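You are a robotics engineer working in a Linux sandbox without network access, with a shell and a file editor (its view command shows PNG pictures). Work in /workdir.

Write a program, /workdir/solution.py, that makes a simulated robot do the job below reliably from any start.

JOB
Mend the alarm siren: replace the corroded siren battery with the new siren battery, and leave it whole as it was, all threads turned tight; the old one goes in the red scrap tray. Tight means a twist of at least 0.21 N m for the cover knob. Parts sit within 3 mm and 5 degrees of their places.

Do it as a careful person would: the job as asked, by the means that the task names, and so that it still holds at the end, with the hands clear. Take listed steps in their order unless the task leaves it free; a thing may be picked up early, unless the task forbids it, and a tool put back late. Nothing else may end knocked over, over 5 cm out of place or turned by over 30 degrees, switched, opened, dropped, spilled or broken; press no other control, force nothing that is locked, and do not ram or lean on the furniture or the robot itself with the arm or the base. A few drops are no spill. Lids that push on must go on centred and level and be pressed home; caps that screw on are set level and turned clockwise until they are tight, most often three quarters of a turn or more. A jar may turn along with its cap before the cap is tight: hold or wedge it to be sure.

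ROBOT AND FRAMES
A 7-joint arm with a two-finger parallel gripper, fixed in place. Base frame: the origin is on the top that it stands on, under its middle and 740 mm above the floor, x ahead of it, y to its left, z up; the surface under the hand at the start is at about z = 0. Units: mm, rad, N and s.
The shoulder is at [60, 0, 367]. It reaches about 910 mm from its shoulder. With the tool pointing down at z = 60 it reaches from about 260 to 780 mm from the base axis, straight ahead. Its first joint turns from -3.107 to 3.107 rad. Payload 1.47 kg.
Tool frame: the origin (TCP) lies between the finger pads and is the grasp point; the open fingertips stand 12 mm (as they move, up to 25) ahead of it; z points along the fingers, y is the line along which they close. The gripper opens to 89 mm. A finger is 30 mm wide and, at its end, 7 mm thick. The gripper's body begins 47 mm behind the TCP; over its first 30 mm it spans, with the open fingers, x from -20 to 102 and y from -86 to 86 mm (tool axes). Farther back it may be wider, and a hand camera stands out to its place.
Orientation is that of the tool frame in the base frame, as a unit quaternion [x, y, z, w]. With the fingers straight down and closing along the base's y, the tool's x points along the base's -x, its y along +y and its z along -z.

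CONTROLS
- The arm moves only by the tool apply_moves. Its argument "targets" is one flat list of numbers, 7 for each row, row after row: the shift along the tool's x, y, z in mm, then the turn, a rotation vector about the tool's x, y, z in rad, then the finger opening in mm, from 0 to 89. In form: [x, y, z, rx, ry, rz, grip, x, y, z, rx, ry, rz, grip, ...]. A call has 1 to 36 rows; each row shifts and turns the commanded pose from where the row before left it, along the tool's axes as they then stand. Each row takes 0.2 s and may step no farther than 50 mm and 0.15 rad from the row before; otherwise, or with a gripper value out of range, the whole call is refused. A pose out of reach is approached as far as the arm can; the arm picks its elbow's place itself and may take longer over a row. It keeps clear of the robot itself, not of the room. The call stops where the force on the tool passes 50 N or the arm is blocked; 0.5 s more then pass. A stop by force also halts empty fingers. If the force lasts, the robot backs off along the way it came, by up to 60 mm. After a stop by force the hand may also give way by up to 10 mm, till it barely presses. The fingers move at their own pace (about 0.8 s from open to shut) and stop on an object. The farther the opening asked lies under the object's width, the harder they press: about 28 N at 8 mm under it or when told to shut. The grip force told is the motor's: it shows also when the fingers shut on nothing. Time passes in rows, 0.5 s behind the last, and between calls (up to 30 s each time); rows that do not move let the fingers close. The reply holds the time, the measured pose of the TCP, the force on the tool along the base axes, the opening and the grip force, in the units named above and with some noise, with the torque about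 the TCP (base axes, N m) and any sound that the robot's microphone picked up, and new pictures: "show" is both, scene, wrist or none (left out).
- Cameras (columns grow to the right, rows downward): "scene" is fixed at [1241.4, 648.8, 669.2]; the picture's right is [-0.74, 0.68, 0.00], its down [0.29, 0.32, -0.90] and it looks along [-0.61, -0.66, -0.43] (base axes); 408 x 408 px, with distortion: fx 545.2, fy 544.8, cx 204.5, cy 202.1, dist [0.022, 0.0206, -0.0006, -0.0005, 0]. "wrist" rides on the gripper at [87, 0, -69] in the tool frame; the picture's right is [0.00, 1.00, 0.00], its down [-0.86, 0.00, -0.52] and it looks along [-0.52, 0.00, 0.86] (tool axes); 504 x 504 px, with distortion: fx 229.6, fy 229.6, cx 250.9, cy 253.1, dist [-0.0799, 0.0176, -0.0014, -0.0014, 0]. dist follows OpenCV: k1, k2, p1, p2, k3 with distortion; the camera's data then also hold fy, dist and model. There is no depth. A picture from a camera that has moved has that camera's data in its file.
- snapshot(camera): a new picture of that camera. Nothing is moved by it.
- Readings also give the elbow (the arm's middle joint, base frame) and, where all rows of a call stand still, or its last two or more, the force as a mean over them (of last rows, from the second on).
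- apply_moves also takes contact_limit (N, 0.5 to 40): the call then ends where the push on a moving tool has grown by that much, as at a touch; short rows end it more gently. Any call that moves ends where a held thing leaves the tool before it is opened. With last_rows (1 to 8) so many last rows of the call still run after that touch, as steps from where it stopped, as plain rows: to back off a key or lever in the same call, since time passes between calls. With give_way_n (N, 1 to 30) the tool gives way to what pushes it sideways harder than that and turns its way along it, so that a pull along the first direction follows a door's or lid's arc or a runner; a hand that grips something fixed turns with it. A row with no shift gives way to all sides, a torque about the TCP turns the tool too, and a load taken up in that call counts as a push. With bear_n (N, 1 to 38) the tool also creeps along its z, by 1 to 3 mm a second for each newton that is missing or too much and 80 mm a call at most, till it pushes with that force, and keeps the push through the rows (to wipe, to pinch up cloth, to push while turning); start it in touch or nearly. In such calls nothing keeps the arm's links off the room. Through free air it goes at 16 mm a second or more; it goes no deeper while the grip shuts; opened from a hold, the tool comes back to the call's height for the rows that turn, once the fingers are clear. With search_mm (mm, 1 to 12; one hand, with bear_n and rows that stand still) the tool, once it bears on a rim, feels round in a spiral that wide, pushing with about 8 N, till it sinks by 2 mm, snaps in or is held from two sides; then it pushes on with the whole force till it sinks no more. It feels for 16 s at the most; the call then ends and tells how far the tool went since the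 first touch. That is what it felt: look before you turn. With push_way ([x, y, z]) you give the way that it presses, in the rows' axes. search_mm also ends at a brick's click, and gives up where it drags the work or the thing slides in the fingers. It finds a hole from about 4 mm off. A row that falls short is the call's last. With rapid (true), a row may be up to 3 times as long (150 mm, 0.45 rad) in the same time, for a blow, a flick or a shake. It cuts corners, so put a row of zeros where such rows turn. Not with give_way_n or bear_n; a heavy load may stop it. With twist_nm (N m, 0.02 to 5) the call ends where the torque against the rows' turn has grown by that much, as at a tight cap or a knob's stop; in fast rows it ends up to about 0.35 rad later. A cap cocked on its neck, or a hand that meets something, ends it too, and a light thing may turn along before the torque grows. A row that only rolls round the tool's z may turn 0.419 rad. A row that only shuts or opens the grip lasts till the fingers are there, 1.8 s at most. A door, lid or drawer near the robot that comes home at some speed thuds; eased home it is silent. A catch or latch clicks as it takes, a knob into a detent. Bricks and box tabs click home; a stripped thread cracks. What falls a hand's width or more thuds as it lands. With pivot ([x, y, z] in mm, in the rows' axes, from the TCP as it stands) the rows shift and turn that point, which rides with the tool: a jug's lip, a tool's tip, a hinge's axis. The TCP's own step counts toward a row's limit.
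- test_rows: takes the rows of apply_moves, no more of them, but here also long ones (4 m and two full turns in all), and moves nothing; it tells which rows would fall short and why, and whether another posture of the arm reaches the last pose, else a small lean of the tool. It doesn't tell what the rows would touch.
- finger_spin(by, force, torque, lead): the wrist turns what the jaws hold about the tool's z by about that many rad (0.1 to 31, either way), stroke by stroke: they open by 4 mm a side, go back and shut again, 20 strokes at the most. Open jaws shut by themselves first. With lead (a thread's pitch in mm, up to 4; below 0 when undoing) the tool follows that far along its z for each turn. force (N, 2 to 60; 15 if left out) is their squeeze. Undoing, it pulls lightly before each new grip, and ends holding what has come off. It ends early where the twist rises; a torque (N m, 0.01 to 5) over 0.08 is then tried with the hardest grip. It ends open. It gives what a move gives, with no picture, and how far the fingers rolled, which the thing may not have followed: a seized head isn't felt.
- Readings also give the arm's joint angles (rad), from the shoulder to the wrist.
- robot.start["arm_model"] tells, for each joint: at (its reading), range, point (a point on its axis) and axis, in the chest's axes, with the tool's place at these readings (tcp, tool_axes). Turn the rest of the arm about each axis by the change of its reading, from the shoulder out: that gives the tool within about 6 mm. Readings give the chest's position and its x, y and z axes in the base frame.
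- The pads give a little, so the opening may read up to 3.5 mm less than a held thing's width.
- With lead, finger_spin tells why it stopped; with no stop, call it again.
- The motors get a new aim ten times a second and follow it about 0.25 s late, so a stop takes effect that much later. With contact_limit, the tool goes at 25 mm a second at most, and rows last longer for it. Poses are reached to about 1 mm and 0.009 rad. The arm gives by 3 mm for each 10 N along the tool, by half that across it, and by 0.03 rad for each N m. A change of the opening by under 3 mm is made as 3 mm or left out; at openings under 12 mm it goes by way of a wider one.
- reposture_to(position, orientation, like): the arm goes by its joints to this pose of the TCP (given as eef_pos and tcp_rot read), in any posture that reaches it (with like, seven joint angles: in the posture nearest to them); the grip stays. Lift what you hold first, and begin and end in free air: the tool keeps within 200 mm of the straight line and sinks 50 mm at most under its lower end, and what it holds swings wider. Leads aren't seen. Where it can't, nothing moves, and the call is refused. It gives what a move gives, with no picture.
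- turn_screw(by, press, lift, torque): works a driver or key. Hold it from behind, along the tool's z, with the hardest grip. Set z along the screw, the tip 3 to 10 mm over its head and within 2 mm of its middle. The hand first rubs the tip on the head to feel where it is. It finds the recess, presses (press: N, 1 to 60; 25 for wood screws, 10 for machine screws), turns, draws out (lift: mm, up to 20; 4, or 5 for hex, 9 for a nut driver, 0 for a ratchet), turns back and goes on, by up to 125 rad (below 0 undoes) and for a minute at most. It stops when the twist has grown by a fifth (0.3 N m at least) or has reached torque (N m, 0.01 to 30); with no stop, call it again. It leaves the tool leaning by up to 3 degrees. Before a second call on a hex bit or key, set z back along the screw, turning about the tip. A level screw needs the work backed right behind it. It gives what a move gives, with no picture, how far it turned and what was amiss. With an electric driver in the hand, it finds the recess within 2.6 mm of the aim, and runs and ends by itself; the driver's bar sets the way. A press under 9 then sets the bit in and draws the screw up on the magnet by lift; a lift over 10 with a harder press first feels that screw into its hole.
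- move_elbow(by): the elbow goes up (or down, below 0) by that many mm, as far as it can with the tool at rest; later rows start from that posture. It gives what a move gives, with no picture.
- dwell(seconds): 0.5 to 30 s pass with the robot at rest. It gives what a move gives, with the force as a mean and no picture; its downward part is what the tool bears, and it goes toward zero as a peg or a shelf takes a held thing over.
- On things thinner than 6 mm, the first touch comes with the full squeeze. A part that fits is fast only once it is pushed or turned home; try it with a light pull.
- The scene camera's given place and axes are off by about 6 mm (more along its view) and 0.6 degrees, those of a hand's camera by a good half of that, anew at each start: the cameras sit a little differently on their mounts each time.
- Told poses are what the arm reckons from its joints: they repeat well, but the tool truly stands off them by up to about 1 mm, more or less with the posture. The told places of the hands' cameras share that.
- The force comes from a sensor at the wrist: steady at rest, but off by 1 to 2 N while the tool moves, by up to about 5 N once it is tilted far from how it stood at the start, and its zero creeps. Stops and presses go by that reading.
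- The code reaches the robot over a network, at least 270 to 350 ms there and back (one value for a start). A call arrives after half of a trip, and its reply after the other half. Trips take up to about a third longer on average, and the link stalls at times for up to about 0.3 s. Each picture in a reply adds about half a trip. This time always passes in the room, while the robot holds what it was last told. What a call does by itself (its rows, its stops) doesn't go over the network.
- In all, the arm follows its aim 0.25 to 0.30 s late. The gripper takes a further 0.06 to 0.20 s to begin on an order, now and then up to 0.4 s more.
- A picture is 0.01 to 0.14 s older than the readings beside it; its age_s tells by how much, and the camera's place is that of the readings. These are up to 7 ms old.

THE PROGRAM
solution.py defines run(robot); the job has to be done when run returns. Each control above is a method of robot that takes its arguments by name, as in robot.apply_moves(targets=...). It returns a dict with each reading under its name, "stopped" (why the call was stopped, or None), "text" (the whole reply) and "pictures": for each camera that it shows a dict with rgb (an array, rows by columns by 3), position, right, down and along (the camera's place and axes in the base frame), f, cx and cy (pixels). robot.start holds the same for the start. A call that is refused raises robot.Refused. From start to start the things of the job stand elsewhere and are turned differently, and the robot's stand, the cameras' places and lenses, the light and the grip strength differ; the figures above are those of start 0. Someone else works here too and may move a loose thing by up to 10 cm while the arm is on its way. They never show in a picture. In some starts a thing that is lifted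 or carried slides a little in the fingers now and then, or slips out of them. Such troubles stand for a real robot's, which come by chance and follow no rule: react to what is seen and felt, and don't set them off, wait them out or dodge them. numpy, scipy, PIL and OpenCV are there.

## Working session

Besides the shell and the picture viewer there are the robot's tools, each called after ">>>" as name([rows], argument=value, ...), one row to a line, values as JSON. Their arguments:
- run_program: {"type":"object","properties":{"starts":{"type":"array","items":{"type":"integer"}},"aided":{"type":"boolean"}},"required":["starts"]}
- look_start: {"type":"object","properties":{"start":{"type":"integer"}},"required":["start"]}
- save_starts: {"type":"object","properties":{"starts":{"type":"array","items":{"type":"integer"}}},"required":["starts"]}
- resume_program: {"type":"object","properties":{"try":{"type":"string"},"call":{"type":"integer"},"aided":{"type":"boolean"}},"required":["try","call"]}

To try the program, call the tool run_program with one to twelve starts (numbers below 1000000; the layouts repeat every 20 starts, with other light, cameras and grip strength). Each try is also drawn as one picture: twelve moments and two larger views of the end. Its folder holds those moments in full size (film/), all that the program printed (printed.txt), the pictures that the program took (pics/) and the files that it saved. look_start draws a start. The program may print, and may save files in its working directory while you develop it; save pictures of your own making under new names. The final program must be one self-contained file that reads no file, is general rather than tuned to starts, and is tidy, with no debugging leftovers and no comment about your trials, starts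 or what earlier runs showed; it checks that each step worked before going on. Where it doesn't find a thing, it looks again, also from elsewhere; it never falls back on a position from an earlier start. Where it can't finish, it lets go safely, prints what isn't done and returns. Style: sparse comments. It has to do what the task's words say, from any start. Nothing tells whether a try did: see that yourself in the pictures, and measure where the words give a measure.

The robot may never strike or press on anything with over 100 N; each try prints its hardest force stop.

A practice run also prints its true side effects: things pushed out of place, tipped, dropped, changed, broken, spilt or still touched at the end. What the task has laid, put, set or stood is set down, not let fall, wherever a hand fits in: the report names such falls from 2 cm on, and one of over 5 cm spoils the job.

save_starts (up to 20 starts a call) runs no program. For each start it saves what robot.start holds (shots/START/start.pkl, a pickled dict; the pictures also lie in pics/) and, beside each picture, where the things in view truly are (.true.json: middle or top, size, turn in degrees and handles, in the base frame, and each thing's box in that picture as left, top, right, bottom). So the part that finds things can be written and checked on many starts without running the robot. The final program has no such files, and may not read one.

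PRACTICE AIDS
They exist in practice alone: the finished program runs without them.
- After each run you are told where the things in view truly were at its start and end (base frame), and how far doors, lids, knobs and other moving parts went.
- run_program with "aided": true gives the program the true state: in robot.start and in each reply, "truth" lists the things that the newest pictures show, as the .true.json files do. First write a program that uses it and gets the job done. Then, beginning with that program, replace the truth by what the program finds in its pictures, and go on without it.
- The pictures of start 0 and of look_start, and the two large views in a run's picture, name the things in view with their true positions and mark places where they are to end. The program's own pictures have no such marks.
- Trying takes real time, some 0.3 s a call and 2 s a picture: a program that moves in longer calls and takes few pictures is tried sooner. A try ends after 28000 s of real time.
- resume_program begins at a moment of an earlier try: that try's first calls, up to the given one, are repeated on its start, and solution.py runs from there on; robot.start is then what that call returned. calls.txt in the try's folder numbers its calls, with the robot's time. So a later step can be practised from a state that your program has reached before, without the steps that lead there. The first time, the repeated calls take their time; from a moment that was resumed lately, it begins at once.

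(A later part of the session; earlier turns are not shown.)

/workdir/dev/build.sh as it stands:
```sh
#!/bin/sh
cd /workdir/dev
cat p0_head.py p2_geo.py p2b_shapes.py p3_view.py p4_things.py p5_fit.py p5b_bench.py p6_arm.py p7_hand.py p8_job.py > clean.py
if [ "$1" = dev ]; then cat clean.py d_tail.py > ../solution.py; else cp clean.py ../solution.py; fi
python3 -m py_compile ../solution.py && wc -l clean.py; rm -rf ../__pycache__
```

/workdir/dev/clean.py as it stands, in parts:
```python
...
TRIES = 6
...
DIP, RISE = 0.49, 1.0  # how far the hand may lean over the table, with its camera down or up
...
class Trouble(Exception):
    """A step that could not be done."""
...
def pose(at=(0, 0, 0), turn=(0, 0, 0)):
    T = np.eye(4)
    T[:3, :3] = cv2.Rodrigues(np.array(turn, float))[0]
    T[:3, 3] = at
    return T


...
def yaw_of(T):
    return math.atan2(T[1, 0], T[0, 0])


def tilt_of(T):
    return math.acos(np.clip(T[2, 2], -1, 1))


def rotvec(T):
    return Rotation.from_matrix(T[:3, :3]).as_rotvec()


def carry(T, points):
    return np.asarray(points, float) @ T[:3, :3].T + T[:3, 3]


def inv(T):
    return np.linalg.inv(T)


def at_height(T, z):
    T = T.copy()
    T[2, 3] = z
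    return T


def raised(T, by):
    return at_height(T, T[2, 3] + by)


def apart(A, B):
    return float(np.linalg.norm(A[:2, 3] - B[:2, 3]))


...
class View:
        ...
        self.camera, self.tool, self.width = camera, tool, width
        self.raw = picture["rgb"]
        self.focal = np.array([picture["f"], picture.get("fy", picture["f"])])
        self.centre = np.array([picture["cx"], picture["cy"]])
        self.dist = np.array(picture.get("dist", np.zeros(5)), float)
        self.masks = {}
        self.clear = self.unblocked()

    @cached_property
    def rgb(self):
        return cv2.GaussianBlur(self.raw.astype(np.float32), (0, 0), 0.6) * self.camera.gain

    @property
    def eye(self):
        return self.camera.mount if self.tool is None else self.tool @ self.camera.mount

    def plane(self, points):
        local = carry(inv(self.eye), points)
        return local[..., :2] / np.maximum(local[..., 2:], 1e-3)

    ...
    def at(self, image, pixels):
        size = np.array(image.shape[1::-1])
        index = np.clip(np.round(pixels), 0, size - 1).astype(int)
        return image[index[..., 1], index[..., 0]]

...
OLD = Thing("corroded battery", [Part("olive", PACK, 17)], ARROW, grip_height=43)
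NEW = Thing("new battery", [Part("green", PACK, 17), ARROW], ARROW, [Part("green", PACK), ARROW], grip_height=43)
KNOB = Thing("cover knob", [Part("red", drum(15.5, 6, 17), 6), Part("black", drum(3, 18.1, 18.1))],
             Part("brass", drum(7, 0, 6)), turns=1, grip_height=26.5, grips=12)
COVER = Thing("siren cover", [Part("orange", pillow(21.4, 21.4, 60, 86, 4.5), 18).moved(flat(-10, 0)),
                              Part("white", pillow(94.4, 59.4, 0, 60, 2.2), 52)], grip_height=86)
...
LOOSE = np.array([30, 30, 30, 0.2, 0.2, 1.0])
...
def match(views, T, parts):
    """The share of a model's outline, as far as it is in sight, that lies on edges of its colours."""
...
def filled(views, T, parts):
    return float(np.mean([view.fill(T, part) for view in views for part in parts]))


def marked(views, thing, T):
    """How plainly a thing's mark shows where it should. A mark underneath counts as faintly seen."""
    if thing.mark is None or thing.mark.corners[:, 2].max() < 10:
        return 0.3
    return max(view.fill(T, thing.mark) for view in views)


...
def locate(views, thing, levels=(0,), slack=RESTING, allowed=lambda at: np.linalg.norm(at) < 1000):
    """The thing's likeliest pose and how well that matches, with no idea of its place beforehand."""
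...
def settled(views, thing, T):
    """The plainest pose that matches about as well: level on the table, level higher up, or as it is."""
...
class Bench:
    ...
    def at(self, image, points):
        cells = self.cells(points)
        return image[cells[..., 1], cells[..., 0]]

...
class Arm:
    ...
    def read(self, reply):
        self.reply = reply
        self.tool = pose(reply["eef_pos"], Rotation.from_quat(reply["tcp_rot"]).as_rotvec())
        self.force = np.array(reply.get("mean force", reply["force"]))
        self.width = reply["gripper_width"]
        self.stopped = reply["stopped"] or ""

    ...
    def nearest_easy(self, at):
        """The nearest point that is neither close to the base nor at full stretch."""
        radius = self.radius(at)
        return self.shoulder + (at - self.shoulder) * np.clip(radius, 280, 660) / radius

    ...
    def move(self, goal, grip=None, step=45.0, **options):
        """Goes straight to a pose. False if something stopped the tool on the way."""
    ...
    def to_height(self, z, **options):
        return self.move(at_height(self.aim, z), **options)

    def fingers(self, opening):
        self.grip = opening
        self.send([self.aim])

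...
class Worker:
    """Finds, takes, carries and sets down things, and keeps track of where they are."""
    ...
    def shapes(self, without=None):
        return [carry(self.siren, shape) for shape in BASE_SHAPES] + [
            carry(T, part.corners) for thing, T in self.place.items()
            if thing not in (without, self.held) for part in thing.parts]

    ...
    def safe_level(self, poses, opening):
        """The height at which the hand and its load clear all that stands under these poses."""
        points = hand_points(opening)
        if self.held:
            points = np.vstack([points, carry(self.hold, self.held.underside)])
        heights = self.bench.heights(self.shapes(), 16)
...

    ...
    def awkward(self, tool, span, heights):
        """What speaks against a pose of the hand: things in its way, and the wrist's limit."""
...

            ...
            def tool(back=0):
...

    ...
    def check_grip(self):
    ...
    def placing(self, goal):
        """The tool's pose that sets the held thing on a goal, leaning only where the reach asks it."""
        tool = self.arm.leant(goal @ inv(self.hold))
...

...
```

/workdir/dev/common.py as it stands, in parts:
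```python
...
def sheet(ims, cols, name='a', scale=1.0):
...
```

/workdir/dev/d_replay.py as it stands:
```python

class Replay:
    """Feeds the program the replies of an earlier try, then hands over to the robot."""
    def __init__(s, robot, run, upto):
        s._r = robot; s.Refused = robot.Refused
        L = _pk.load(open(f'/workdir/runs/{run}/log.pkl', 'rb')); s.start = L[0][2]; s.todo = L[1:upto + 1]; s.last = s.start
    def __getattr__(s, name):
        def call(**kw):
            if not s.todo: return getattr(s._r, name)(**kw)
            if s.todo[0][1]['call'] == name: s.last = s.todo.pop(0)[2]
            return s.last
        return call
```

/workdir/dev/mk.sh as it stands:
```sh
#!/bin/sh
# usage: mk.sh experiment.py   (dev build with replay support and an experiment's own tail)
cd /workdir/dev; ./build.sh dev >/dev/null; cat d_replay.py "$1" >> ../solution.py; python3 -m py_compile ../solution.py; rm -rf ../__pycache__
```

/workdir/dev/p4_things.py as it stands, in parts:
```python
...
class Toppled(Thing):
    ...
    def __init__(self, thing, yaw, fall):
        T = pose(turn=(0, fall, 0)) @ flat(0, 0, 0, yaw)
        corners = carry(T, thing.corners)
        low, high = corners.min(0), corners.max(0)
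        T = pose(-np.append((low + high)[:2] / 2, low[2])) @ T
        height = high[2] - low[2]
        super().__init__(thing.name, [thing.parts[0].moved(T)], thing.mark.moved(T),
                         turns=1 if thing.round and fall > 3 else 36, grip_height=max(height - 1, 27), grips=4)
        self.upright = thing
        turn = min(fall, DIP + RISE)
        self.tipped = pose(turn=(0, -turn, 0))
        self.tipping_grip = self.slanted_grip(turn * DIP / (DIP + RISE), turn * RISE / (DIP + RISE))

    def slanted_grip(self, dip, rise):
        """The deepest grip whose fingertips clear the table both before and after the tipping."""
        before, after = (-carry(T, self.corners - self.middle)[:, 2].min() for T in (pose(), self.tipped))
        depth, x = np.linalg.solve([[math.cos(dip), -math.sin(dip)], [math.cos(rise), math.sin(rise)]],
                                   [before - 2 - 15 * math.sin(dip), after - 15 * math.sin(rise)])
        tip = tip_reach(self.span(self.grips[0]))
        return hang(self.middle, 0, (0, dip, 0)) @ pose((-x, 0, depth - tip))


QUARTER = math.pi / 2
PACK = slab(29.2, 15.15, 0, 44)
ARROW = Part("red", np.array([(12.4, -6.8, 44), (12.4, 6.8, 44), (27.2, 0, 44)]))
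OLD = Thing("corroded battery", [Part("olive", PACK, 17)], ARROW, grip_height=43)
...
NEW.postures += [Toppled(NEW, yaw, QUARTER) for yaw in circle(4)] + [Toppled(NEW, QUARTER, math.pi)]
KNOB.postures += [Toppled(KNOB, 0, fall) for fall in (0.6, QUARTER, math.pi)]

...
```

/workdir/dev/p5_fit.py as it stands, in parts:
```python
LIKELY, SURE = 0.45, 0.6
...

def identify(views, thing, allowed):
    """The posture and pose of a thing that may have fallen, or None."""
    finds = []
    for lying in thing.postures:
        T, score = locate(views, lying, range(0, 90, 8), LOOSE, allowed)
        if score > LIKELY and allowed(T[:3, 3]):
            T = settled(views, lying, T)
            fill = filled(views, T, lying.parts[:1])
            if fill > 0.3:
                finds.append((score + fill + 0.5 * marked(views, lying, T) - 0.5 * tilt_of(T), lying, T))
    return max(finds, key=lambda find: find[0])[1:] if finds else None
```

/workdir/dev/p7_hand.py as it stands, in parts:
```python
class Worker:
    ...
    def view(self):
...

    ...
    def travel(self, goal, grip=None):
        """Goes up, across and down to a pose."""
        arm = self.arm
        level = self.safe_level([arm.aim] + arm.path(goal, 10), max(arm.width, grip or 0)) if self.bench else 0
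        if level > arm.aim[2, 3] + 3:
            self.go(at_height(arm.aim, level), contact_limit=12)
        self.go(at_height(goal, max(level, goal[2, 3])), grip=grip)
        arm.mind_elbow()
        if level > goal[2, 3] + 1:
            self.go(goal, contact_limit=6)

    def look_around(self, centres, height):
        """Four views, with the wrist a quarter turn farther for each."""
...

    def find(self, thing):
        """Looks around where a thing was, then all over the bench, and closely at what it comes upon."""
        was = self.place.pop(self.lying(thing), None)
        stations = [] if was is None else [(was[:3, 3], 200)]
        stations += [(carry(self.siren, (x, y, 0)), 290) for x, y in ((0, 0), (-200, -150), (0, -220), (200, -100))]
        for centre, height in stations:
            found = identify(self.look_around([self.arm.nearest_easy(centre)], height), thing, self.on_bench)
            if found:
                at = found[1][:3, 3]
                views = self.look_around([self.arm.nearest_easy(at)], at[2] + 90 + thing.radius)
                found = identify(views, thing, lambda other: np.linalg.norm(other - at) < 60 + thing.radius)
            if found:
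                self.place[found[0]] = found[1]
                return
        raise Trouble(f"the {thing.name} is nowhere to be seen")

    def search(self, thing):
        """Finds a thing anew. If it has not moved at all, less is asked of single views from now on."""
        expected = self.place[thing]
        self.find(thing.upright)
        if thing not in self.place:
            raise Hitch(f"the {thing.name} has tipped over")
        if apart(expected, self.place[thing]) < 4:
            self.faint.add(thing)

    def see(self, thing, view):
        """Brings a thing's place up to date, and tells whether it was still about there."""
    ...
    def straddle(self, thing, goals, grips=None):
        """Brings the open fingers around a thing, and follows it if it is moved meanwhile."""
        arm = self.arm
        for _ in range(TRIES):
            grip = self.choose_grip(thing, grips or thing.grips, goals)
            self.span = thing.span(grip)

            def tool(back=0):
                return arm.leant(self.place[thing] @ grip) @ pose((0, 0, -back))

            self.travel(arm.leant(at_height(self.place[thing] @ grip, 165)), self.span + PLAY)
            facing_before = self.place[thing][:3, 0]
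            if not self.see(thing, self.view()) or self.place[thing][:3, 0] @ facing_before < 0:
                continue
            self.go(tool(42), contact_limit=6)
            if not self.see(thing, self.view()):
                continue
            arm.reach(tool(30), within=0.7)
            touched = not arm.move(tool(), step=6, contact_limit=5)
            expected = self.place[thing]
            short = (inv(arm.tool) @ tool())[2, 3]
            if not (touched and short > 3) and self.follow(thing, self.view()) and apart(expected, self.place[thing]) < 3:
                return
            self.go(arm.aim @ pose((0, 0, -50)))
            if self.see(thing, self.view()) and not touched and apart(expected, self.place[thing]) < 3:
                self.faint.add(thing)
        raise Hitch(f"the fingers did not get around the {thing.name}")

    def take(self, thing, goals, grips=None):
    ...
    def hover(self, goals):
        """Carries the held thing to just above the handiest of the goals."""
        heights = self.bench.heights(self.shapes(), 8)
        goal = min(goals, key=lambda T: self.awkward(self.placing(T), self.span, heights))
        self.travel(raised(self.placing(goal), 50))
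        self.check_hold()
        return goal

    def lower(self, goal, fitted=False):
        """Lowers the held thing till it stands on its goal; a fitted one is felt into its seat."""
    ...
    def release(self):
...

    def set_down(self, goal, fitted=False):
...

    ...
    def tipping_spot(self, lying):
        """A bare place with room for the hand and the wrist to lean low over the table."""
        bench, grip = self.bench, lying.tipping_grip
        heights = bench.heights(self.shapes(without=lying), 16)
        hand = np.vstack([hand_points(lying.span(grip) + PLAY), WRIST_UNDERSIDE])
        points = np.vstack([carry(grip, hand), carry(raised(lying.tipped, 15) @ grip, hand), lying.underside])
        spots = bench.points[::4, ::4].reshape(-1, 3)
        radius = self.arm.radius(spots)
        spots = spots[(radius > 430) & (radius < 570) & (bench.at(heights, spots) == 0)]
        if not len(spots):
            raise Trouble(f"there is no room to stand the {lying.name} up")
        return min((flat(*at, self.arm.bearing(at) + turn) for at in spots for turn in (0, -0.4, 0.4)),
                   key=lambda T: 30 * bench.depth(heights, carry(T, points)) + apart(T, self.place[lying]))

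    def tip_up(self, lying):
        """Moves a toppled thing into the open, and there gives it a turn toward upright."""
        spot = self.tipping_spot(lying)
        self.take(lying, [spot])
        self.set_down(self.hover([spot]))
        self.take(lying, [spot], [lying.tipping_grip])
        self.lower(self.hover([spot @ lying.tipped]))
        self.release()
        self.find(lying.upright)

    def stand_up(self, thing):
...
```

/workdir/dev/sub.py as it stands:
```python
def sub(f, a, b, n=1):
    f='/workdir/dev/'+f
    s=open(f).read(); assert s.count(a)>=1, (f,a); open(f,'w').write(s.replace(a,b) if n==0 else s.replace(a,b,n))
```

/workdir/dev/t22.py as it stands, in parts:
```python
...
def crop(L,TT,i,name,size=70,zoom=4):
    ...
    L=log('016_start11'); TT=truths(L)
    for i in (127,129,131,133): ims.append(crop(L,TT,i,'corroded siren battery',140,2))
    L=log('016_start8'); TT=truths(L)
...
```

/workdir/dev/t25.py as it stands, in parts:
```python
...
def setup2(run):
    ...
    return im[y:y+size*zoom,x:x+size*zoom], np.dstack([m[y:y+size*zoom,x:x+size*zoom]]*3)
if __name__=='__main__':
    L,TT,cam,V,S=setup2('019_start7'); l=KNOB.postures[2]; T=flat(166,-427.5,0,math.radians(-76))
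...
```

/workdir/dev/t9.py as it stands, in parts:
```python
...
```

```bash
cd /workdir/dev; nproc; cat > d_slip.py <<'E'

import random as _rnd
_hover = Worker.hover; _seen = {}
def _slip_hover(self, goals):
    th = self.held; n = _seen[th] = _seen.get(th, 0) + 1
    key = (th.name.split()[-1] if th in (KNOB, COVER) else th.name[:3], self.holder is not None and th in (KNOB, COVER))
    if th is th.upright and SLIPS.get(key):
        f, turn, up = SLIPS[key].pop(0); a = self.arm
        heights = self.bench.heights(self.shapes(), 8)
        goal = raised(self.placing(min(goals, key=lambda T: self.awkward(self.placing(T), self.span, heights))), 50)
        path = a.path(goal, 10); level = max(self.safe_level([a.aim] + path, a.width), goal[2, 3]) + up
        a.to_height(level); a.move(at_height(path[int(f * (len(path) - 1))], level), step=25)
        here = a.aim.copy(); a.move(here @ pose(turn=turn)); a.fingers(min(89, self.span + 25)); a.grip = 0; a.move(raised(here, 30))
        print('SLIP', key, f, turn, a.tool[:3, 3].round(), 'call', len(a.robot.log)); self.check_grip()
    return _hover(self, goals)
Worker.hover = _slip_hover
E
cat > e3.py <<'E'
BUDGET = 560
SLIPS = {('new', False): [(0.3, (0.75, 0, 0), 30)], ('cor', False): [(0.55, (0.75, 0, 0), 30)], ('knob', False): [(0.9, (0, 0.6, 0), 0)], ('cover', True): [(0.65, (0, 0, 0), 0)]}
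E
cat d_slip.py e3.py > e3x.py; ./mk.sh e3x.py
```

```text
2
```

>>> run_program(starts=[0], aided=true)

```text
start 0: the program ran to its end; ended at 992 s after 443 calls; force stops 0; side effects: none; picture: runs/021_start0/film.png
truly, at the start (base frame, mm): new siren battery middle [597.0, -183.0, 22.0], turned -51.0 degrees; siren cover middle [400.0, -210.0, 59.0], turned 180.0 degrees; cover knob middle [338.0, -210.0, 85.0], turned 180.0 degrees; scrap top [740.0, -210.0, 4.0], turned 180.0 degrees; leaflet middle [343.0, -475.0, 133.0], turned -164.0 degrees
truly, at the end (base frame, mm): new siren battery middle [597.0, -183.0, 22.0], turned -51.0 degrees; siren cover middle [400.0, -210.0, 59.0], turned 180.0 degrees; cover knob middle [606.0, 57.0, 9.0], turned -164.0 degrees; scrap top [740.0, -210.0, 4.0], turned 180.0 degrees; red scrap tray middle [740.0, -210.0, 15.0], turned 180.0 degrees
SLIP ('knob', False) 0.9 (0, 0.6, 0) [559. -72. 179.] call 39
   FOUND cover knob posture 3 (831.0 52.5 5.2 y-6.1 t0.0) ([831.0, 52.0, 9.0], -178.0, 0)
Trying again: the cover knob has tipped over.
Trying again: the fingers did not get around the cover knob.
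Trying again: the fingers did not get around the cover knob.
Trying again: the fingers did not get around the cover knob.
Trying again: the fingers did not get around the cover knob.
Stopped: the fingers did not get around the cover knob. Not done: put the knob aside, put the cover aside, find the corroded battery, put the corroded battery in the tray, fit the new battery, fit the cover, screw the knob on tight, check the result.
```

```bash
cd /workdir/dev; ./tr.sh 021_start0 36 122 170 cov | head -70; head -3 ../runs/021_start0/calls.txt; ls -la --time-style=full-iso ../runs/021_start0/pics | awk '{print $7,$9}' | sed -n '4,400p' | awk 'NR%30==0' | cut -c1-40
```

```text
36 park._slip_hover t262 [559.9, -71.6, 148.9] yaw12.2 [0.553, 0.116] F [0.2, 0.2, 0.2] w 29.5  
37 park._slip_hover.fingers t264 [559.2, -72.2, 149.0] yaw12.2 [0.553, 0.116] F [-0.2, 0.1, 0.2] w 55.7  heard: thud
38 park._slip_hover t266 [559.2, -72.0, 179.3] yaw12.5 [-0.002, 0.002] F [-0.3, -0.1, 0.5] w 0.0  
39 park._slip_hover.check_grip t267 [558.8, -71.6, 200.1] yaw12.5 [-0.0, 0.004] F [-0.3, 0.0, 0.3] w 0.0  
 FOUND cover knob posture 3 (831.0 52.5 5.2 y-6.1 t0.0) ([831.0, 52.0, 9.0], -178.0, 0)
56 straddle.travel.go t317 [830.6, 53.2, 165.0] yaw-6.5 [0.276, 0.017] F [-0.3, -0.1, 0.6] w 52.1  
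57 tip_up.take.straddle t318 [830.6, 53.3, 164.7] yaw-6.5 [0.275, 0.017] F [-0.2, 0.0, 0.4] w 52.1 cov[831, 52, 9]/-178/0 
 follow cover knob True m1.00 f1.00 (830.8 52.9 5.2 y-6.1 t0.0)
58 take.straddle.go t323 [816.7, 51.6, 71.9] yaw-6.6 [0.331, 0.022] F [-0.1, 0.0, -0.1] w 52.1 {cl6}  
59 tip_up.take.straddle t324 [816.6, 51.7, 71.8] yaw-6.6 [0.329, 0.022] F [-0.4, 0.0, 0.2] w 52.1 cov[831, 52, 9]/-178/0 
 follow cover knob True m1.00 f1.00 (831.0 52.1 5.2 y-6.1 t0.0)
63 tip_up.take.straddle t330 [831.2, 52.5, 33.3] yaw-6.6 [0.331, 0.022] F [0.2, 0.1, 0.5] w 52.1 {cl5}  
64 tip_up.take.straddle t331 [830.9, 52.3, 32.9] yaw-6.6 [0.329, 0.022] F [0.2, -0.3, 0.6] w 52.1 cov[831, 52, 9]/-178/0 
 follow cover knob True m0.97 f0.99 (831.4 51.9 5.2 y-6.1 t0.0)
65 tip_up.take.fingers t333 [830.8, 52.0, 32.9] yaw-6.7 [0.335, 0.026] F [-0.3, 0.2, 1.6] w 31.9  
66 hover.travel.go t334 [830.3, 52.4, 49.5] yaw-6.7 [0.333, 0.026] F [-0.1, 0.4, 0.1] w 31.9 {cl12}  
67 hover.travel.go t337 [615.0, 56.2, 76.2] yaw5.5 [0.332, 0.036] F [0.3, -0.5, 0.1] w 31.9  
68 _slip_hover.hover.check_hold t338 [615.2, 56.5, 75.8] yaw5.5 [0.33, 0.036] F [0.1, -0.1, 0.1] w 31.9 cov[615, 57, 52]/-166/3 
 hold cover knob [-8.6 0. 26.2] yaw-0.0 [ 0.331 -0. ] m1.00 (615.7 56.6 48.3 y5.6 t0.2)
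69 set_down.lower.go t340 [615.8, 55.8, 50.0] yaw5.5 [0.33, 0.036] F [-0.1, -0.2, 0.3] w 31.9 {cl6}  
74 set_down.lower.check_hold t346 [616.0, 56.1, 48.0] yaw5.6 [0.326, 0.03] F [-0.1, 0.2, 0.1] w 31.9 cov[616, 56, 24]/-165/4 
 hold cover knob [-8.6 0. 26.2] yaw-0.0 [ 0.331 -0. ] m0.95 (616.4 56.1 20.4 y5.6 t0.2)
75 tip_up.set_down.lower t349 [616.4, 56.0, 33.3] yaw5.6 [0.326, 0.03] F [-0.2, -0.4, 1.0] w 31.9 {cl4} stopped in row 10 TOUCH  
76 set_down.lower.check_hold t350 [616.4, 56.0, 33.3] yaw5.6 [0.326, 0.03] F [-0.4, -0.1, 0.5] w 31.9 cov[616, 56, 9]/-165/3 
 hold cover knob [-8.6 0. 26.3] yaw-0.0 [ 0.331 -0. ] m1.00 (616.9 56.0 5.7 y5.6 t0.2)
 lowered cover knob gap6.7 off0.9
77 set_down.release.fingers t352 [616.5, 56.0, 33.2] yaw5.6 [0.326, 0.03] F [0.0, -0.1, 0.5] w 51.6  
78 set_down.release.go t353 [600.4, 54.6, 74.8] yaw5.7 [0.324, 0.03] F [-0.2, -0.3, 0.6] w 51.6  
79 tip_up.set_down t354 [601.2, 54.8, 75.7] yaw5.7 [0.328, 0.03] F [-0.1, -0.1, 0.2] w 51.6 cov[616, 56, 9]/-165/0 
 follow cover knob True m0.96 f1.00 (614.5 55.5 0.0 y5.7 t0.0)
80 straddle.travel.go t356 [623.1, 56.6, 165.9] yaw5.7 [-0.461, -0.044] F [-0.4, 0.0, 0.9] w 51.6  
81 tip_up.take.straddle t357 [622.7, 56.5, 165.1] yaw5.7 [-0.464, -0.046] F [-0.5, 0.0, 0.5] w 51.6 cov[616, 56, 9]/-165/0 
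 follow cover knob True m1.00 f1.00 (613.0 55.3 0.0 y5.7 t0.0)
82 take.straddle.go t362 [640.5, 57.5, 69.4] yaw5.7 [-0.468, -0.046] F [-0.7, 0.3, 0.6] w 51.6 {cl6}  
83 tip_up.take.straddle t364 [640.5, 57.5, 69.2] yaw5.7 [-0.468, -0.046] F [-0.5, -0.3, 0.4] w 51.6 cov[616, 56, 9]/-165/0 
 follow cover knob True m0.90 f0.90 (605.4 54.3 0.0 y5.7 t0.0)
85 tip_up.take.straddle t367 [613.1, 54.5, 32.1] yaw5.8 [-0.468, -0.049] F [-0.6, -0.1, 1.2] w 51.6 {cl5}  
86 tip_up.take.straddle t368 [613.1, 54.7, 32.0] yaw5.7 [-0.468, -0.046] F [-0.5, 0.0, 0.7] w 51.6 cov[616, 56, 9]/-165/0 
 follow cover knob True m0.79 f0.60 (596.5 53.5 0.0 y5.7 t0.0)
87 take.straddle.go t370 [636.8, 57.4, 75.2] yaw5.7 [-0.466, -0.046] F [-0.1, -0.3, 0.5] w 51.6  
88 tip_up.take.straddle t371 [636.3, 57.1, 76.0] yaw5.7 [-0.468, -0.046] F [-0.2, -0.2, 0.4] w 51.6 cov[616, 56, 9]/-165/0 
 follow cover knob True m0.90 f0.81 (606.2 54.6 0.0 y5.7 t0.0)
89 straddle.travel.go t372 [614.4, 55.2, 165.5] yaw5.6 [-0.469, -0.048] F [-0.1, 0.0, 0.7] w 51.6  
90 tip_up.take.straddle t374 [614.2, 55.6, 164.9] yaw5.8 [-0.472, -0.049] F [-0.3, -0.1, 0.4] w 51.6 cov[616, 56, 9]/-165/0 
 follow cover knob True m0.95 f1.00 (613.3 55.2 0.0 y5.7 t0.0)
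91 take.straddle.go t379 [640.9, 57.8, 69.1] yaw5.8 [-0.472, -0.049] F [-0.5, -0.2, 0.8] w 51.6 {cl6}  
92 tip_up.take.straddle t380 [640.8, 57.7, 69.3] yaw5.8 [-0.472, -0.049] F [-0.3, 0.0, 0.4] w 51.6 cov[616, 56, 9]/-165/0 
 follow cover knob True m0.90 f0.79 (605.2 54.3 0.0 y5.7 t0.0)
94 tip_up.take.straddle t383 [613.2, 55.2, 31.2] yaw5.8 [-0.472, -0.049] F [-0.5, 0.1, 0.4] w 51.6 {cl5}  
95 tip_up.take.straddle t384 [613.3, 55.2, 31.5] yaw5.8 [-0.472, -0.049] F [-0.6, 0.1, 0.5] w 51.6 cov[616, 56, 9]/-165/0 
 follow cover knob True m0.80 f0.63 (596.4 52.7 0.0 y5.7 t0.0)
96 take.straddle.go t386 [637.0, 57.3, 76.0] yaw5.8 [-0.469, -0.049] F [-0.1, -0.1, 0.7] w 51.6  
97 tip_up.take.straddle t387 [636.8, 57.3, 75.7] yaw5.8 [-0.468, -0.049] F [-0.4, -0.1, 0.8] w 51.6 cov[616, 56, 9]/-165/0 
 follow cover knob True m0.90 f0.86 (607.3 54.2 0.0 y5.7 t0.0)
98 straddle.travel.go t389 [614.1, 55.1, 164.4] yaw5.8 [-0.469, -0.047] F [-0.2, -0.1, 0.5] w 51.6  
99 tip_up.take.straddle t390 [614.7, 55.0, 164.4] yaw5.6 [-0.468, -0.048] F [-0.3, -0.3, 0.7] w 51.6 cov[616, 56, 9]/-165/0 
 follow cover knob True m1.00 f1.00 (613.4 55.0 0.0 y5.7 t0.0)
100 take.straddle.go t395 [641.1, 57.4, 68.5] yaw5.6 [-0.469, -0.048] F [-0.5, 0.2, 0.5] w 51.6 {cl6}  
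101 tip_up.take.straddle t396 [641.2, 57.4, 68.9] yaw5.6 [-0.468, -0.048] F [-0.5, 0.0, 0.7] w 51.6 cov[616, 56, 9]/-165/0 
 follow cover knob True m0.90 f0.90 (606.0 54.3 0.0 y5.7 t0.0)
104 tip_up.take.straddle t400 [613.7, 54.7, 31.4] yaw5.8 [-0.468, -0.049] F [-0.4, 0.2, 1.0] w 51.6 {cl5}  
105 tip_up.take.straddle t401 [613.7, 55.1, 31.5] yaw5.8 [-0.468, -0.049] F [-0.5, 0.1, 0.9] w 51.6 cov[616, 56, 9]/-165/0 
 follow cover knob True m0.72 f0.68 (596.6 53.1 0.0 y5.7 t0.0)
106 take.straddle.go t403 [636.7, 57.1, 76.0] yaw5.8 [-0.468, -0.049] F [-0.5, 0.4, 0.6] w 51.6  
107 tip_up.take.straddle t404 [636.6, 57.3, 76.0] yaw5.6 [-0.468, -0.048] F [-0.5, -0.1, 0.5] w 51.6 cov[616, 56, 9]/-165/0 
 follow cover knob True m0.90 f0.86 (607.0 54.4 0.0 y5.7 t0.0)
108 straddle.travel.go t406 [614.5, 54.3, 163.8] yaw5.6 [-0.468, -0.048] F [-0.5, 0.1, 0.7] w 51.6  
109 tip_up.take.straddle t407 [614.6, 54.3, 164.0] yaw5.6 [-0.468, -0.048] F [-0.4, -0.1, 0.7] w 51.6 cov[616, 56, 9]/-165/0 
 follow cover knob True m1.00 f1.00 (613.5 54.9 0.0 y5.7 t0.0)
110 take.straddle.go t413 [641.1, 58.3, 69.2] yaw5.8 [-0.468, -0.049] F [-0.7, -0.5, 0.1] w 51.6 {cl6}  
1 0.9 s apply_moves
2 2.7 s apply_moves
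3 3.9 s apply_moves
00:00:00.000000000 055_wrist.png
00:00:00.000000000 100_wrist.png
00:00:00.000000000 139_wrist.png
00:00:00.000000000 179_wrist.png
00:00:00.000000000 215_wrist.png
00:00:00.000000000 259_wrist.png
00:00:00.000000000 295_wrist.png
00:00:00.000000000 337_wrist.png
00:00:00.000000000 379_wrist.png
00:00:00.000000000 422_wrist.png
00:00:00.000000000 459_wrist.png
```

```bash
cd /workdir/dev; cat > t26.py <<'E'
from t25 import *
def report(views,thing,near,R=100):
    out=[]
    for k,l in enumerate(thing.postures):
        T,m=locate(views,l,range(0,90,8),LOOSE,lambda at:np.linalg.norm(at[:2]-near[:2])<R)
        if T is None: print(k,'none'); continue
        U=settled(views,l,T); out.append((l,U))
        print(' ',k,T[:3,3].round(1),'tilt%.2f m%.2f ->'%(tilt_of(T),m),U[:3,3].round(1),'yaw%.0f tilt%.2f m%.2f f%.2f mark%.2f'%(math.degrees(yaw_of(U)),tilt_of(U),match(views,U,l.parts),filled(views,U,l.parts[:1]),marked(views,l,U)))
    return out
if __name__=='__main__':
    run=sys.argv[1]; name={'k':'cover knob','n':'new siren battery','o':'corroded siren battery','c':'siren cover'}[sys.argv[2]]; th={'k':KNOB,'n':NEW,'o':OLD,'c':COVER}[sys.argv[2]]
    L,TT,cam,V,S=setup2(run); ims=[]
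    for first in map(int,sys.argv[3:]):
        idx=[i for i in V if i>=first][:4]; t=TT[idx[-1]][name]; print(idx,t)
        report([V[i] for i in idx],th,np.array(t['centre']))
        ims+=[crop(L,TT,i,name,*((70,4) if th is KNOB else (140,2) if th is not COVER else (280,1))) for i in idx]
    sheet(ims,4)
E
python3 t26.py 021_start0 k 40 48
```

```text
[41, 43, 45, 47] {'name': 'cover knob', 'centre': [831.0, 52.0, 9.0], 'size': [32.0, 32.0, 18.0], 'yaw': -178.0, 'tilt': 0, 'foot_top_z': [0.0, 18.0]}
  0 [829.1  52.3   1.1] tilt0.03 m0.48 -> [830.4  52.8   0. ] yaw-4 tilt0.00 m0.47 f0.54 mark0.30
  1 [835.1  51.5   2.5] tilt0.53 m1.04 -> [835.1  51.5   2.5] yaw2 tilt0.53 m1.04 f0.54 mark0.00
  2 [829.2  52.2  -5.3] tilt0.11 m0.89 -> [829.2  52.2  -5.3] yaw18 tilt0.11 m0.89 f0.52 mark0.00
  3 [829.   52.4   5.8] tilt0.02 m1.00 -> [836.8  54.5   0. ] yaw-0 tilt0.00 m1.00 f0.54 mark0.00
[49, 51, 53, 55] {'name': 'cover knob', 'centre': [831.0, 52.0, 9.0], 'size': [32.0, 32.0, 18.0], 'yaw': -178.0, 'tilt': 0, 'foot_top_z': [0.0, 18.0]}
  0 [830.6  52.2   0.6] tilt0.03 m0.76 -> [831.1  52.6   0. ] yaw-6 tilt0.00 m0.76 f0.96 mark0.30
  1 [837.4  55.5   0.5] tilt0.56 m1.00 -> [837.4  55.5   0.5] yaw24 tilt0.56 m1.00 f0.97 mark0.00
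  2 [822.3  52.   -0.5] tilt0.74 m0.74 -> [822.3  52.   -0.5] yaw162 tilt0.74 m0.74 f0.99 mark0.00
  3 [830.8  52.4   5.2] tilt0.03 m1.00 -> [831.   52.5   5.2] yaw-6 tilt0.00 m1.00 f0.96 mark0.00
```

View /workdir/pics/a.png

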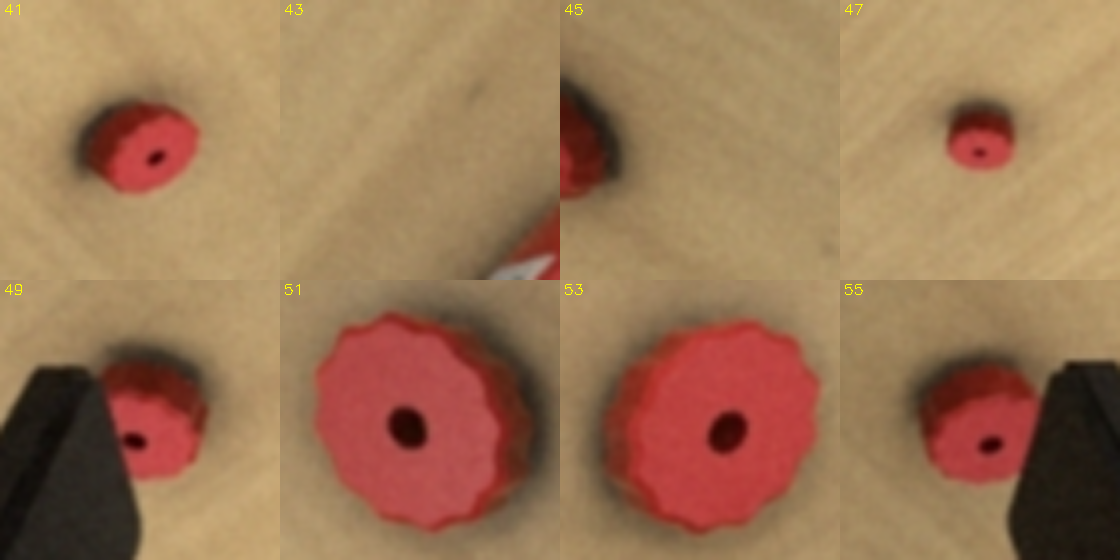

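```bash
cd /workdir/dev; python3 - <<'E'
from sub import sub
s=open('p5_fit.py').read(); a=s.index('def identify(')
open('p5_fit.py','w').write(s[:a]+'''def identify(views, thing, allowed):
    """The posture and pose of a thing that may have fallen, or None."""
    finds = []
    for lying in thing.postures:
        T, _ = locate(views, lying, range(0, 90, 8), LOOSE, allowed)
        if T is None or not allowed(T[:3, 3]):
            continue
        T = settled(views, lying, T)
        score = match(views, T, lying.parts[:1])
        fill = np.mean(sorted(view.fill(T, lying.parts[0]) for view in views)[-2:])
        if score > LIKELY and fill > 0.4:
            odd = 0.5 * tilt_of(T) + 0.15 * (abs(T[2, 3]) > 1)
            finds.append((score + fill + 0.5 * marked(views, lying, T) - odd, lying, T))
    return max(finds, key=lambda find: find[0])[1:] if finds else None


''')
sub('p4_things.py','for fall in (0.6, QUARTER, math.pi)','for fall in (QUARTER, math.pi)')
sub('p4_things.py','''        turn = min(fall, DIP + RISE)
        self.tipped = pose(turn=(0, -turn, 0))
        self.tipping_grip = self.slanted_grip(turn * DIP / (DIP + RISE), turn * RISE / (DIP + RISE))

    def slanted_grip(self, dip, rise):
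''','''
    @cached_property
    def tipping_grip(self):
''')
sub('p4_things.py','''(pose(), self.tipped))
        depth, x = np.linalg.solve([[math.cos(dip), -math.sin(dip)], [math.cos(rise), math.sin(rise)]],
                                   [before - 2 - 15 * math.sin(dip), after - 15 * math.sin(rise)])''','''(pose(), TIPPED))
        depth, x = np.linalg.solve([[math.cos(DIP), -math.sin(DIP)], [math.cos(RISE), math.sin(RISE)]],
                                   [before - 2 - 15 * math.sin(DIP), after - 15 * math.sin(RISE)])''')
sub('p4_things.py','(0, dip, 0)','(0, DIP, 0)')
sub('p4_things.py','QUARTER = math.pi / 2\n','QUARTER = math.pi / 2\nTIPPED = pose(turn=(0, -DIP - RISE, 0))\n')
sub('p7_hand.py','lying.tipped','TIPPED',0)
s=open('p7_hand.py').read(); a=s.index('    def find(self'); b=s.index('    def search(self')
open('p7_hand.py','w').write(s[:a]+'''    def find(self, thing):
        """Looks around where a thing was, then all over the bench, and closely at what it comes upon."""
        was = self.place.pop(self.lying(thing), None)
        near = 105 + thing.radius
        stations = [] if was is None else [(was[:3, 3], was[2, 3] + near)]
        stations += [(carry(self.siren, (x, y, 0)), 290) for x, y in ((0, 0), (-200, -150), (0, -220), (200, -100))]
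        for centre, height in stations:
            found = identify(self.look_around([self.arm.nearest_easy(centre)], height), thing, self.on_bench)
            if found and (height == 290 or apart(found[1], was) > 50):
                at = found[1][:3, 3]
                views = self.look_around([self.arm.nearest_easy(at)], at[2] + near)
                found = identify(views, thing, lambda other: np.linalg.norm(other - at) < near / 2)
            if found:
                self.place[found[0]] = found[1]
                return
        raise Trouble(f"the {thing.name} is nowhere to be seen")

'''+s[b:])
sub('p7_hand.py','''            if self.see(thing, self.view()) and not touched and apart(expected, self.place[thing]) < 3:
                self.faint.add(thing)
''','''            misses += 1
            if misses % 2:
                self.see(thing, self.view())
            else:
                self.search(thing)
''')
sub('p7_hand.py','''        arm = self.arm
        for _ in range(TRIES):
            grip =''','''        arm, misses = self.arm, 0
        for _ in range(TRIES):
            grip =''')
sub('p7_hand.py','''        self.set_down(self.hover([spot]))
        self.take(lying, [spot], [lying''','''        self.lower(self.hover([spot]))
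        self.release()
        self.search(lying)
        self.take(lying, [spot], [lying''')
sub('p7_hand.py','''        spot = self.tipping_spot(lying)
        self.take(lying, [spot])
        self.lower(self.hover([spot]))
        self.release()
        self.search(lying)
''','''        spot = self.tipping_spot(lying)
        askew = np.linalg.norm(rotvec(inv(spot) @ self.place[lying]))
        if self.held or apart(spot, self.place[lying]) > 25 or askew > 0.2:
            self.take(lying, [spot])
            self.lower(self.hover([spot]))
            self.release()
            self.search(lying)
''')
sub('p7_hand.py','''        goal = min(goals, key=lambda T: self.awkward(self.placing(T), self.span, heights))
''','''        goal = min(goals, key=lambda T: self.awkward(self.placing(T), self.span, heights)
                   + 3 * np.linalg.norm(rotvec(inv(self.arm.aim) @ self.placing(T))))
''')
E
./build.sh dev; python3 - <<'E'
import sys; sys.argv=['']
from t25 import *
for run,firsts in (('021_start0',(40,48)),('020_start7',(32,40,57,65,110,118)),):
    L,TT,cam,V,S=setup2(run)
    for first in firsts:
        idx=[i for i in V if i>=first][:4]
        f=identify([V[i] for i in idx],KNOB,lambda at: np.linalg.norm(at-S[:3,3])>150 and np.linalg.norm(at)<900)
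        print(run,idx,f and (KNOB.postures.index(f[0]),f[1][:3,3],tilt_of(f[1])),TT[idx[-1]]['cover knob']['centre'],TT[idx[-1]]['cover knob']['tilt'])
E
```

```text
1227 clean.py
021_start0 [41, 43, 45, 47] (0, array([830.45,  52.78,   0.  ]), 0.0) [831.0, 52.0, 9.0] 0
021_start0 [49, 51, 53, 55] (0, array([831.08,  52.57,   0.  ]), 0.0) [831.0, 52.0, 9.0] 0
020_start7 [34, 36, 38, 40] (1, array([ 285.13, -370.61,    0.  ]), 0.0) [285.0, -371.0, 15.0] 90
020_start7 [40, 42, 45, 50] (1, array([ 284.79, -370.35,    0.  ]), 0.0) [285.0, -371.0, 15.0] 90
020_start7 [58, 60, 62, 64] (2, array([ 242.01, -244.18,    0.  ]), 0.0) [285.0, -371.0, 15.0] 90
020_start7 [66, 68, 70, 72] (2, array([ 242.29, -243.82,    0.  ]), 0.0) [285.0, -371.0, 15.0] 90
020_start7 [112, 114, 116, 118] (1, array([ 171.41, -412.16,    0.  ]), 0.0) [171.0, -413.0, 15.0] 90
020_start7 [118, 121, 123, 125] (1, array([ 170.96, -412.24,    0.  ]), 0.0) [171.0, -413.0, 15.0] 90
```

```bash
cd /workdir/dev; sed -i 's/BUDGET = 560/BUDGET = 520/' e3.py; cat d_slip.py e3.py > e3x.py; ./mk.sh e3x.py
```

```text
(no output)
```

>>> run_program(starts=[1], aided=true)

```text
start 1: the program ran to its end; ended at 900 s after 301 calls; force stops 0; side effects: none; picture: runs/022_start1/film.png
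truly, at the start (base frame, mm): new siren battery middle [556.0, -71.0, 22.0], turned -150.0 degrees; siren cover middle [450.0, -260.0, 59.0], turned 180.0 degrees; cover knob middle [388.0, -260.0, 85.0], turned -180.0 degrees; scrap top [722.0, -236.0, 4.0], turned 15.0 degrees; leaflet middle [522.0, -519.0, 133.0], turned -163.0 degrees
truly, at the end (base frame, mm): new siren battery middle [248.0, -392.0, 15.0], turned -83.0 degrees; siren cover middle [396.0, -40.0, 43.0], turned 180.0 degrees; cover knob middle [232.0, -296.0, 9.0], turned 72.0 degrees; corroded siren battery middle [721.0, -235.0, 19.0], turned 108.0 degrees; scrap top [724.0, -237.0, 4.0], turned 15.0 degrees; leaflet middle [522.0, -519.0, 133.0], turned -163.0 degrees
SLIP ('knob', False) 0.9 (0, 0.6, 0) [ 248. -293.  165.] call 35
   FOUND cover knob posture 0 (253.7 -512.8 0.0 y-36.9 t0.0) ([254.0, -513.0, 9.0], 65.0, 0)
Trying again: the cover knob slipped out of the fingers.
SLIP ('cor', False) 0.55 (0.75, 0, 0) [ 627. -246.  168.] call 115
   FOUND corroded battery posture 2 (600.0 -259.9 6.1 y91.3 t11.5) ([601.0, -260.0, 22.0], -180.0, 90)
Trying again: the corroded battery has tipped over.
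SLIP ('new', False) 0.3 (0.75, 0, 0) [ 538. -132.  169.] call 160
   FOUND new battery posture 2 (609.9 -188.2 0.0 y72.9 t0.0) ([608.0, -188.0, 16.0], 163.0, 90)
Trying again: the new battery has tipped over.
   FOUND new battery posture 4 (247.6 -393.1 0.0 y138.7 t0.0) ([249.0, -392.0, 15.0], -83.0, 90)
Trying again: the new battery has tipped over.
   FOUND new battery posture 2 (249.4 -390.9 0.0 y138.5 t0.0) ([248.0, -393.0, 15.0], 97.0, 90)
Trying again: the new battery has tipped over.
   FOUND new battery posture 4 (247.6 -393.6 0.0 y138.6 t0.0) ([249.0, -392.0, 15.0], -83.0, 90)
Trying again: the new battery has tipped over.
   FOUND new battery posture 2 (247.9 -394.4 0.0 y-5.7 t0.0) ([248.0, -392.0, 15.0], -48.0, 90)
Trying again: the new battery has tipped over.
   FOUND new battery posture 4 (247.1 -393.4 0.0 y139.0 t0.0) ([248.0, -392.0, 15.0], -83.0, 90)
Stopped: the new battery has tipped over. Not done: fit the new battery, fit the cover, screw the knob on tight, check the result.
```

```bash
cd /workdir/dev; grep -n "FOUND" ../runs/022_start1/trace.txt | cut -c1-60; awk '/^[0-9]/{n=$1} /FOUND/{print n}' ../runs/022_start1/trace.txt | tr '\n' ' '; python3 t26.py 022_start1 n 170 196 | cut -c1-150
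```

```text
62:   FOUND cover knob posture 0 (253.7 -512.8 0.0 y-36.9 t0
150:   FOUND corroded battery posture 2 (600.0 -259.9 6.1 y9
216:   FOUND new battery posture 2 (609.9 -188.2 0.0 y72.9 t
250:   FOUND new battery posture 4 (247.6 -393.1 0.0 y138.7 
283:   FOUND new battery posture 2 (249.4 -390.9 0.0 y138.5 
316:   FOUND new battery posture 4 (247.6 -393.6 0.0 y138.6 
340:   FOUND new battery posture 2 (247.9 -394.4 0.0 y-5.7 t
372:   FOUND new battery posture 4 (247.1 -393.4 0.0 y139.0 
55 123 176 203 229 255 275 300 [170, 172, 174, 176] {'name': 'new siren battery', 'centre': [608.0, -188.0, 16.0], 'size': [30.0, 62.0, 44.0], 'yaw': 163.0, 'tilt': 90, 'foot_top_z'
  0 [ 607.3 -188.6    1.5] tilt0.05 m0.38 -> [ 608.8 -187.9    0. ] yaw163 tilt0.00 m0.37 f0.88 mark0.00
  1 [ 607.7 -187.3  -12.9] tilt0.05 m0.69 -> [ 609.9 -188.1  -12.9] yaw163 tilt0.00 m0.68 f0.85 mark0.00
  2 [ 609.3 -188.     0.9] tilt0.04 m0.96 -> [ 609.9 -188.1    0. ] yaw73 tilt0.00 m0.97 f0.94 mark0.00
  3 [ 607.7 -187.3  -12.9] tilt0.05 m0.69 -> [ 609.9 -188.1  -12.9] yaw163 tilt0.00 m0.68 f0.85 mark0.00
  4 [ 609.3 -188.     0.9] tilt0.04 m0.96 -> [ 609.9 -188.1    0. ] yaw73 tilt0.00 m0.97 f0.94 mark0.00
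  5 [ 607.3 -188.6    1.5] tilt0.05 m0.53 -> [ 609.  -187.9    0. ] yaw73 tilt0.00 m0.51 f0.88 mark0.30
[197, 199, 201, 203] {'name': 'new siren battery', 'centre': [249.0, -392.0, 15.0], 'size': [30.0, 62.0, 44.0], 'yaw': -83.0, 'tilt': 90, 'foot_top_z'
  0 [ 254.6 -386.    -2.7] tilt0.33 m0.25 -> [ 249.  -390.6   -3.8] yaw37 tilt0.00 m0.20 f0.73 mark0.00
  1 [ 242.4 -396.2   -8.2] tilt0.11 m0.28 -> [ 244.8 -395.5    0. ] yaw28 tilt0.00 m0.21 f0.60 mark0.00
  2 [ 247.5 -393.2    0.3] tilt0.01 m1.00 -> [ 247.6 -393.1    0. ] yaw139 tilt0.00 m0.99 f0.98 mark0.00
  3 [ 242.4 -396.2   -8.2] tilt0.11 m0.28 -> [ 244.8 -395.5    0. ] yaw28 tilt0.00 m0.21 f0.60 mark0.00
  4 [ 247.5 -393.2    0.3] tilt0.01 m1.00 -> [ 247.6 -393.1    0. ] yaw139 tilt0.00 m0.99 f0.98 mark0.00
  5 [ 254.6 -386.    -2.7] tilt0.33 m0.32 -> [ 248.9 -390.7   -3.8] yaw127 tilt0.00 m0.28 f0.73 mark0.30
```

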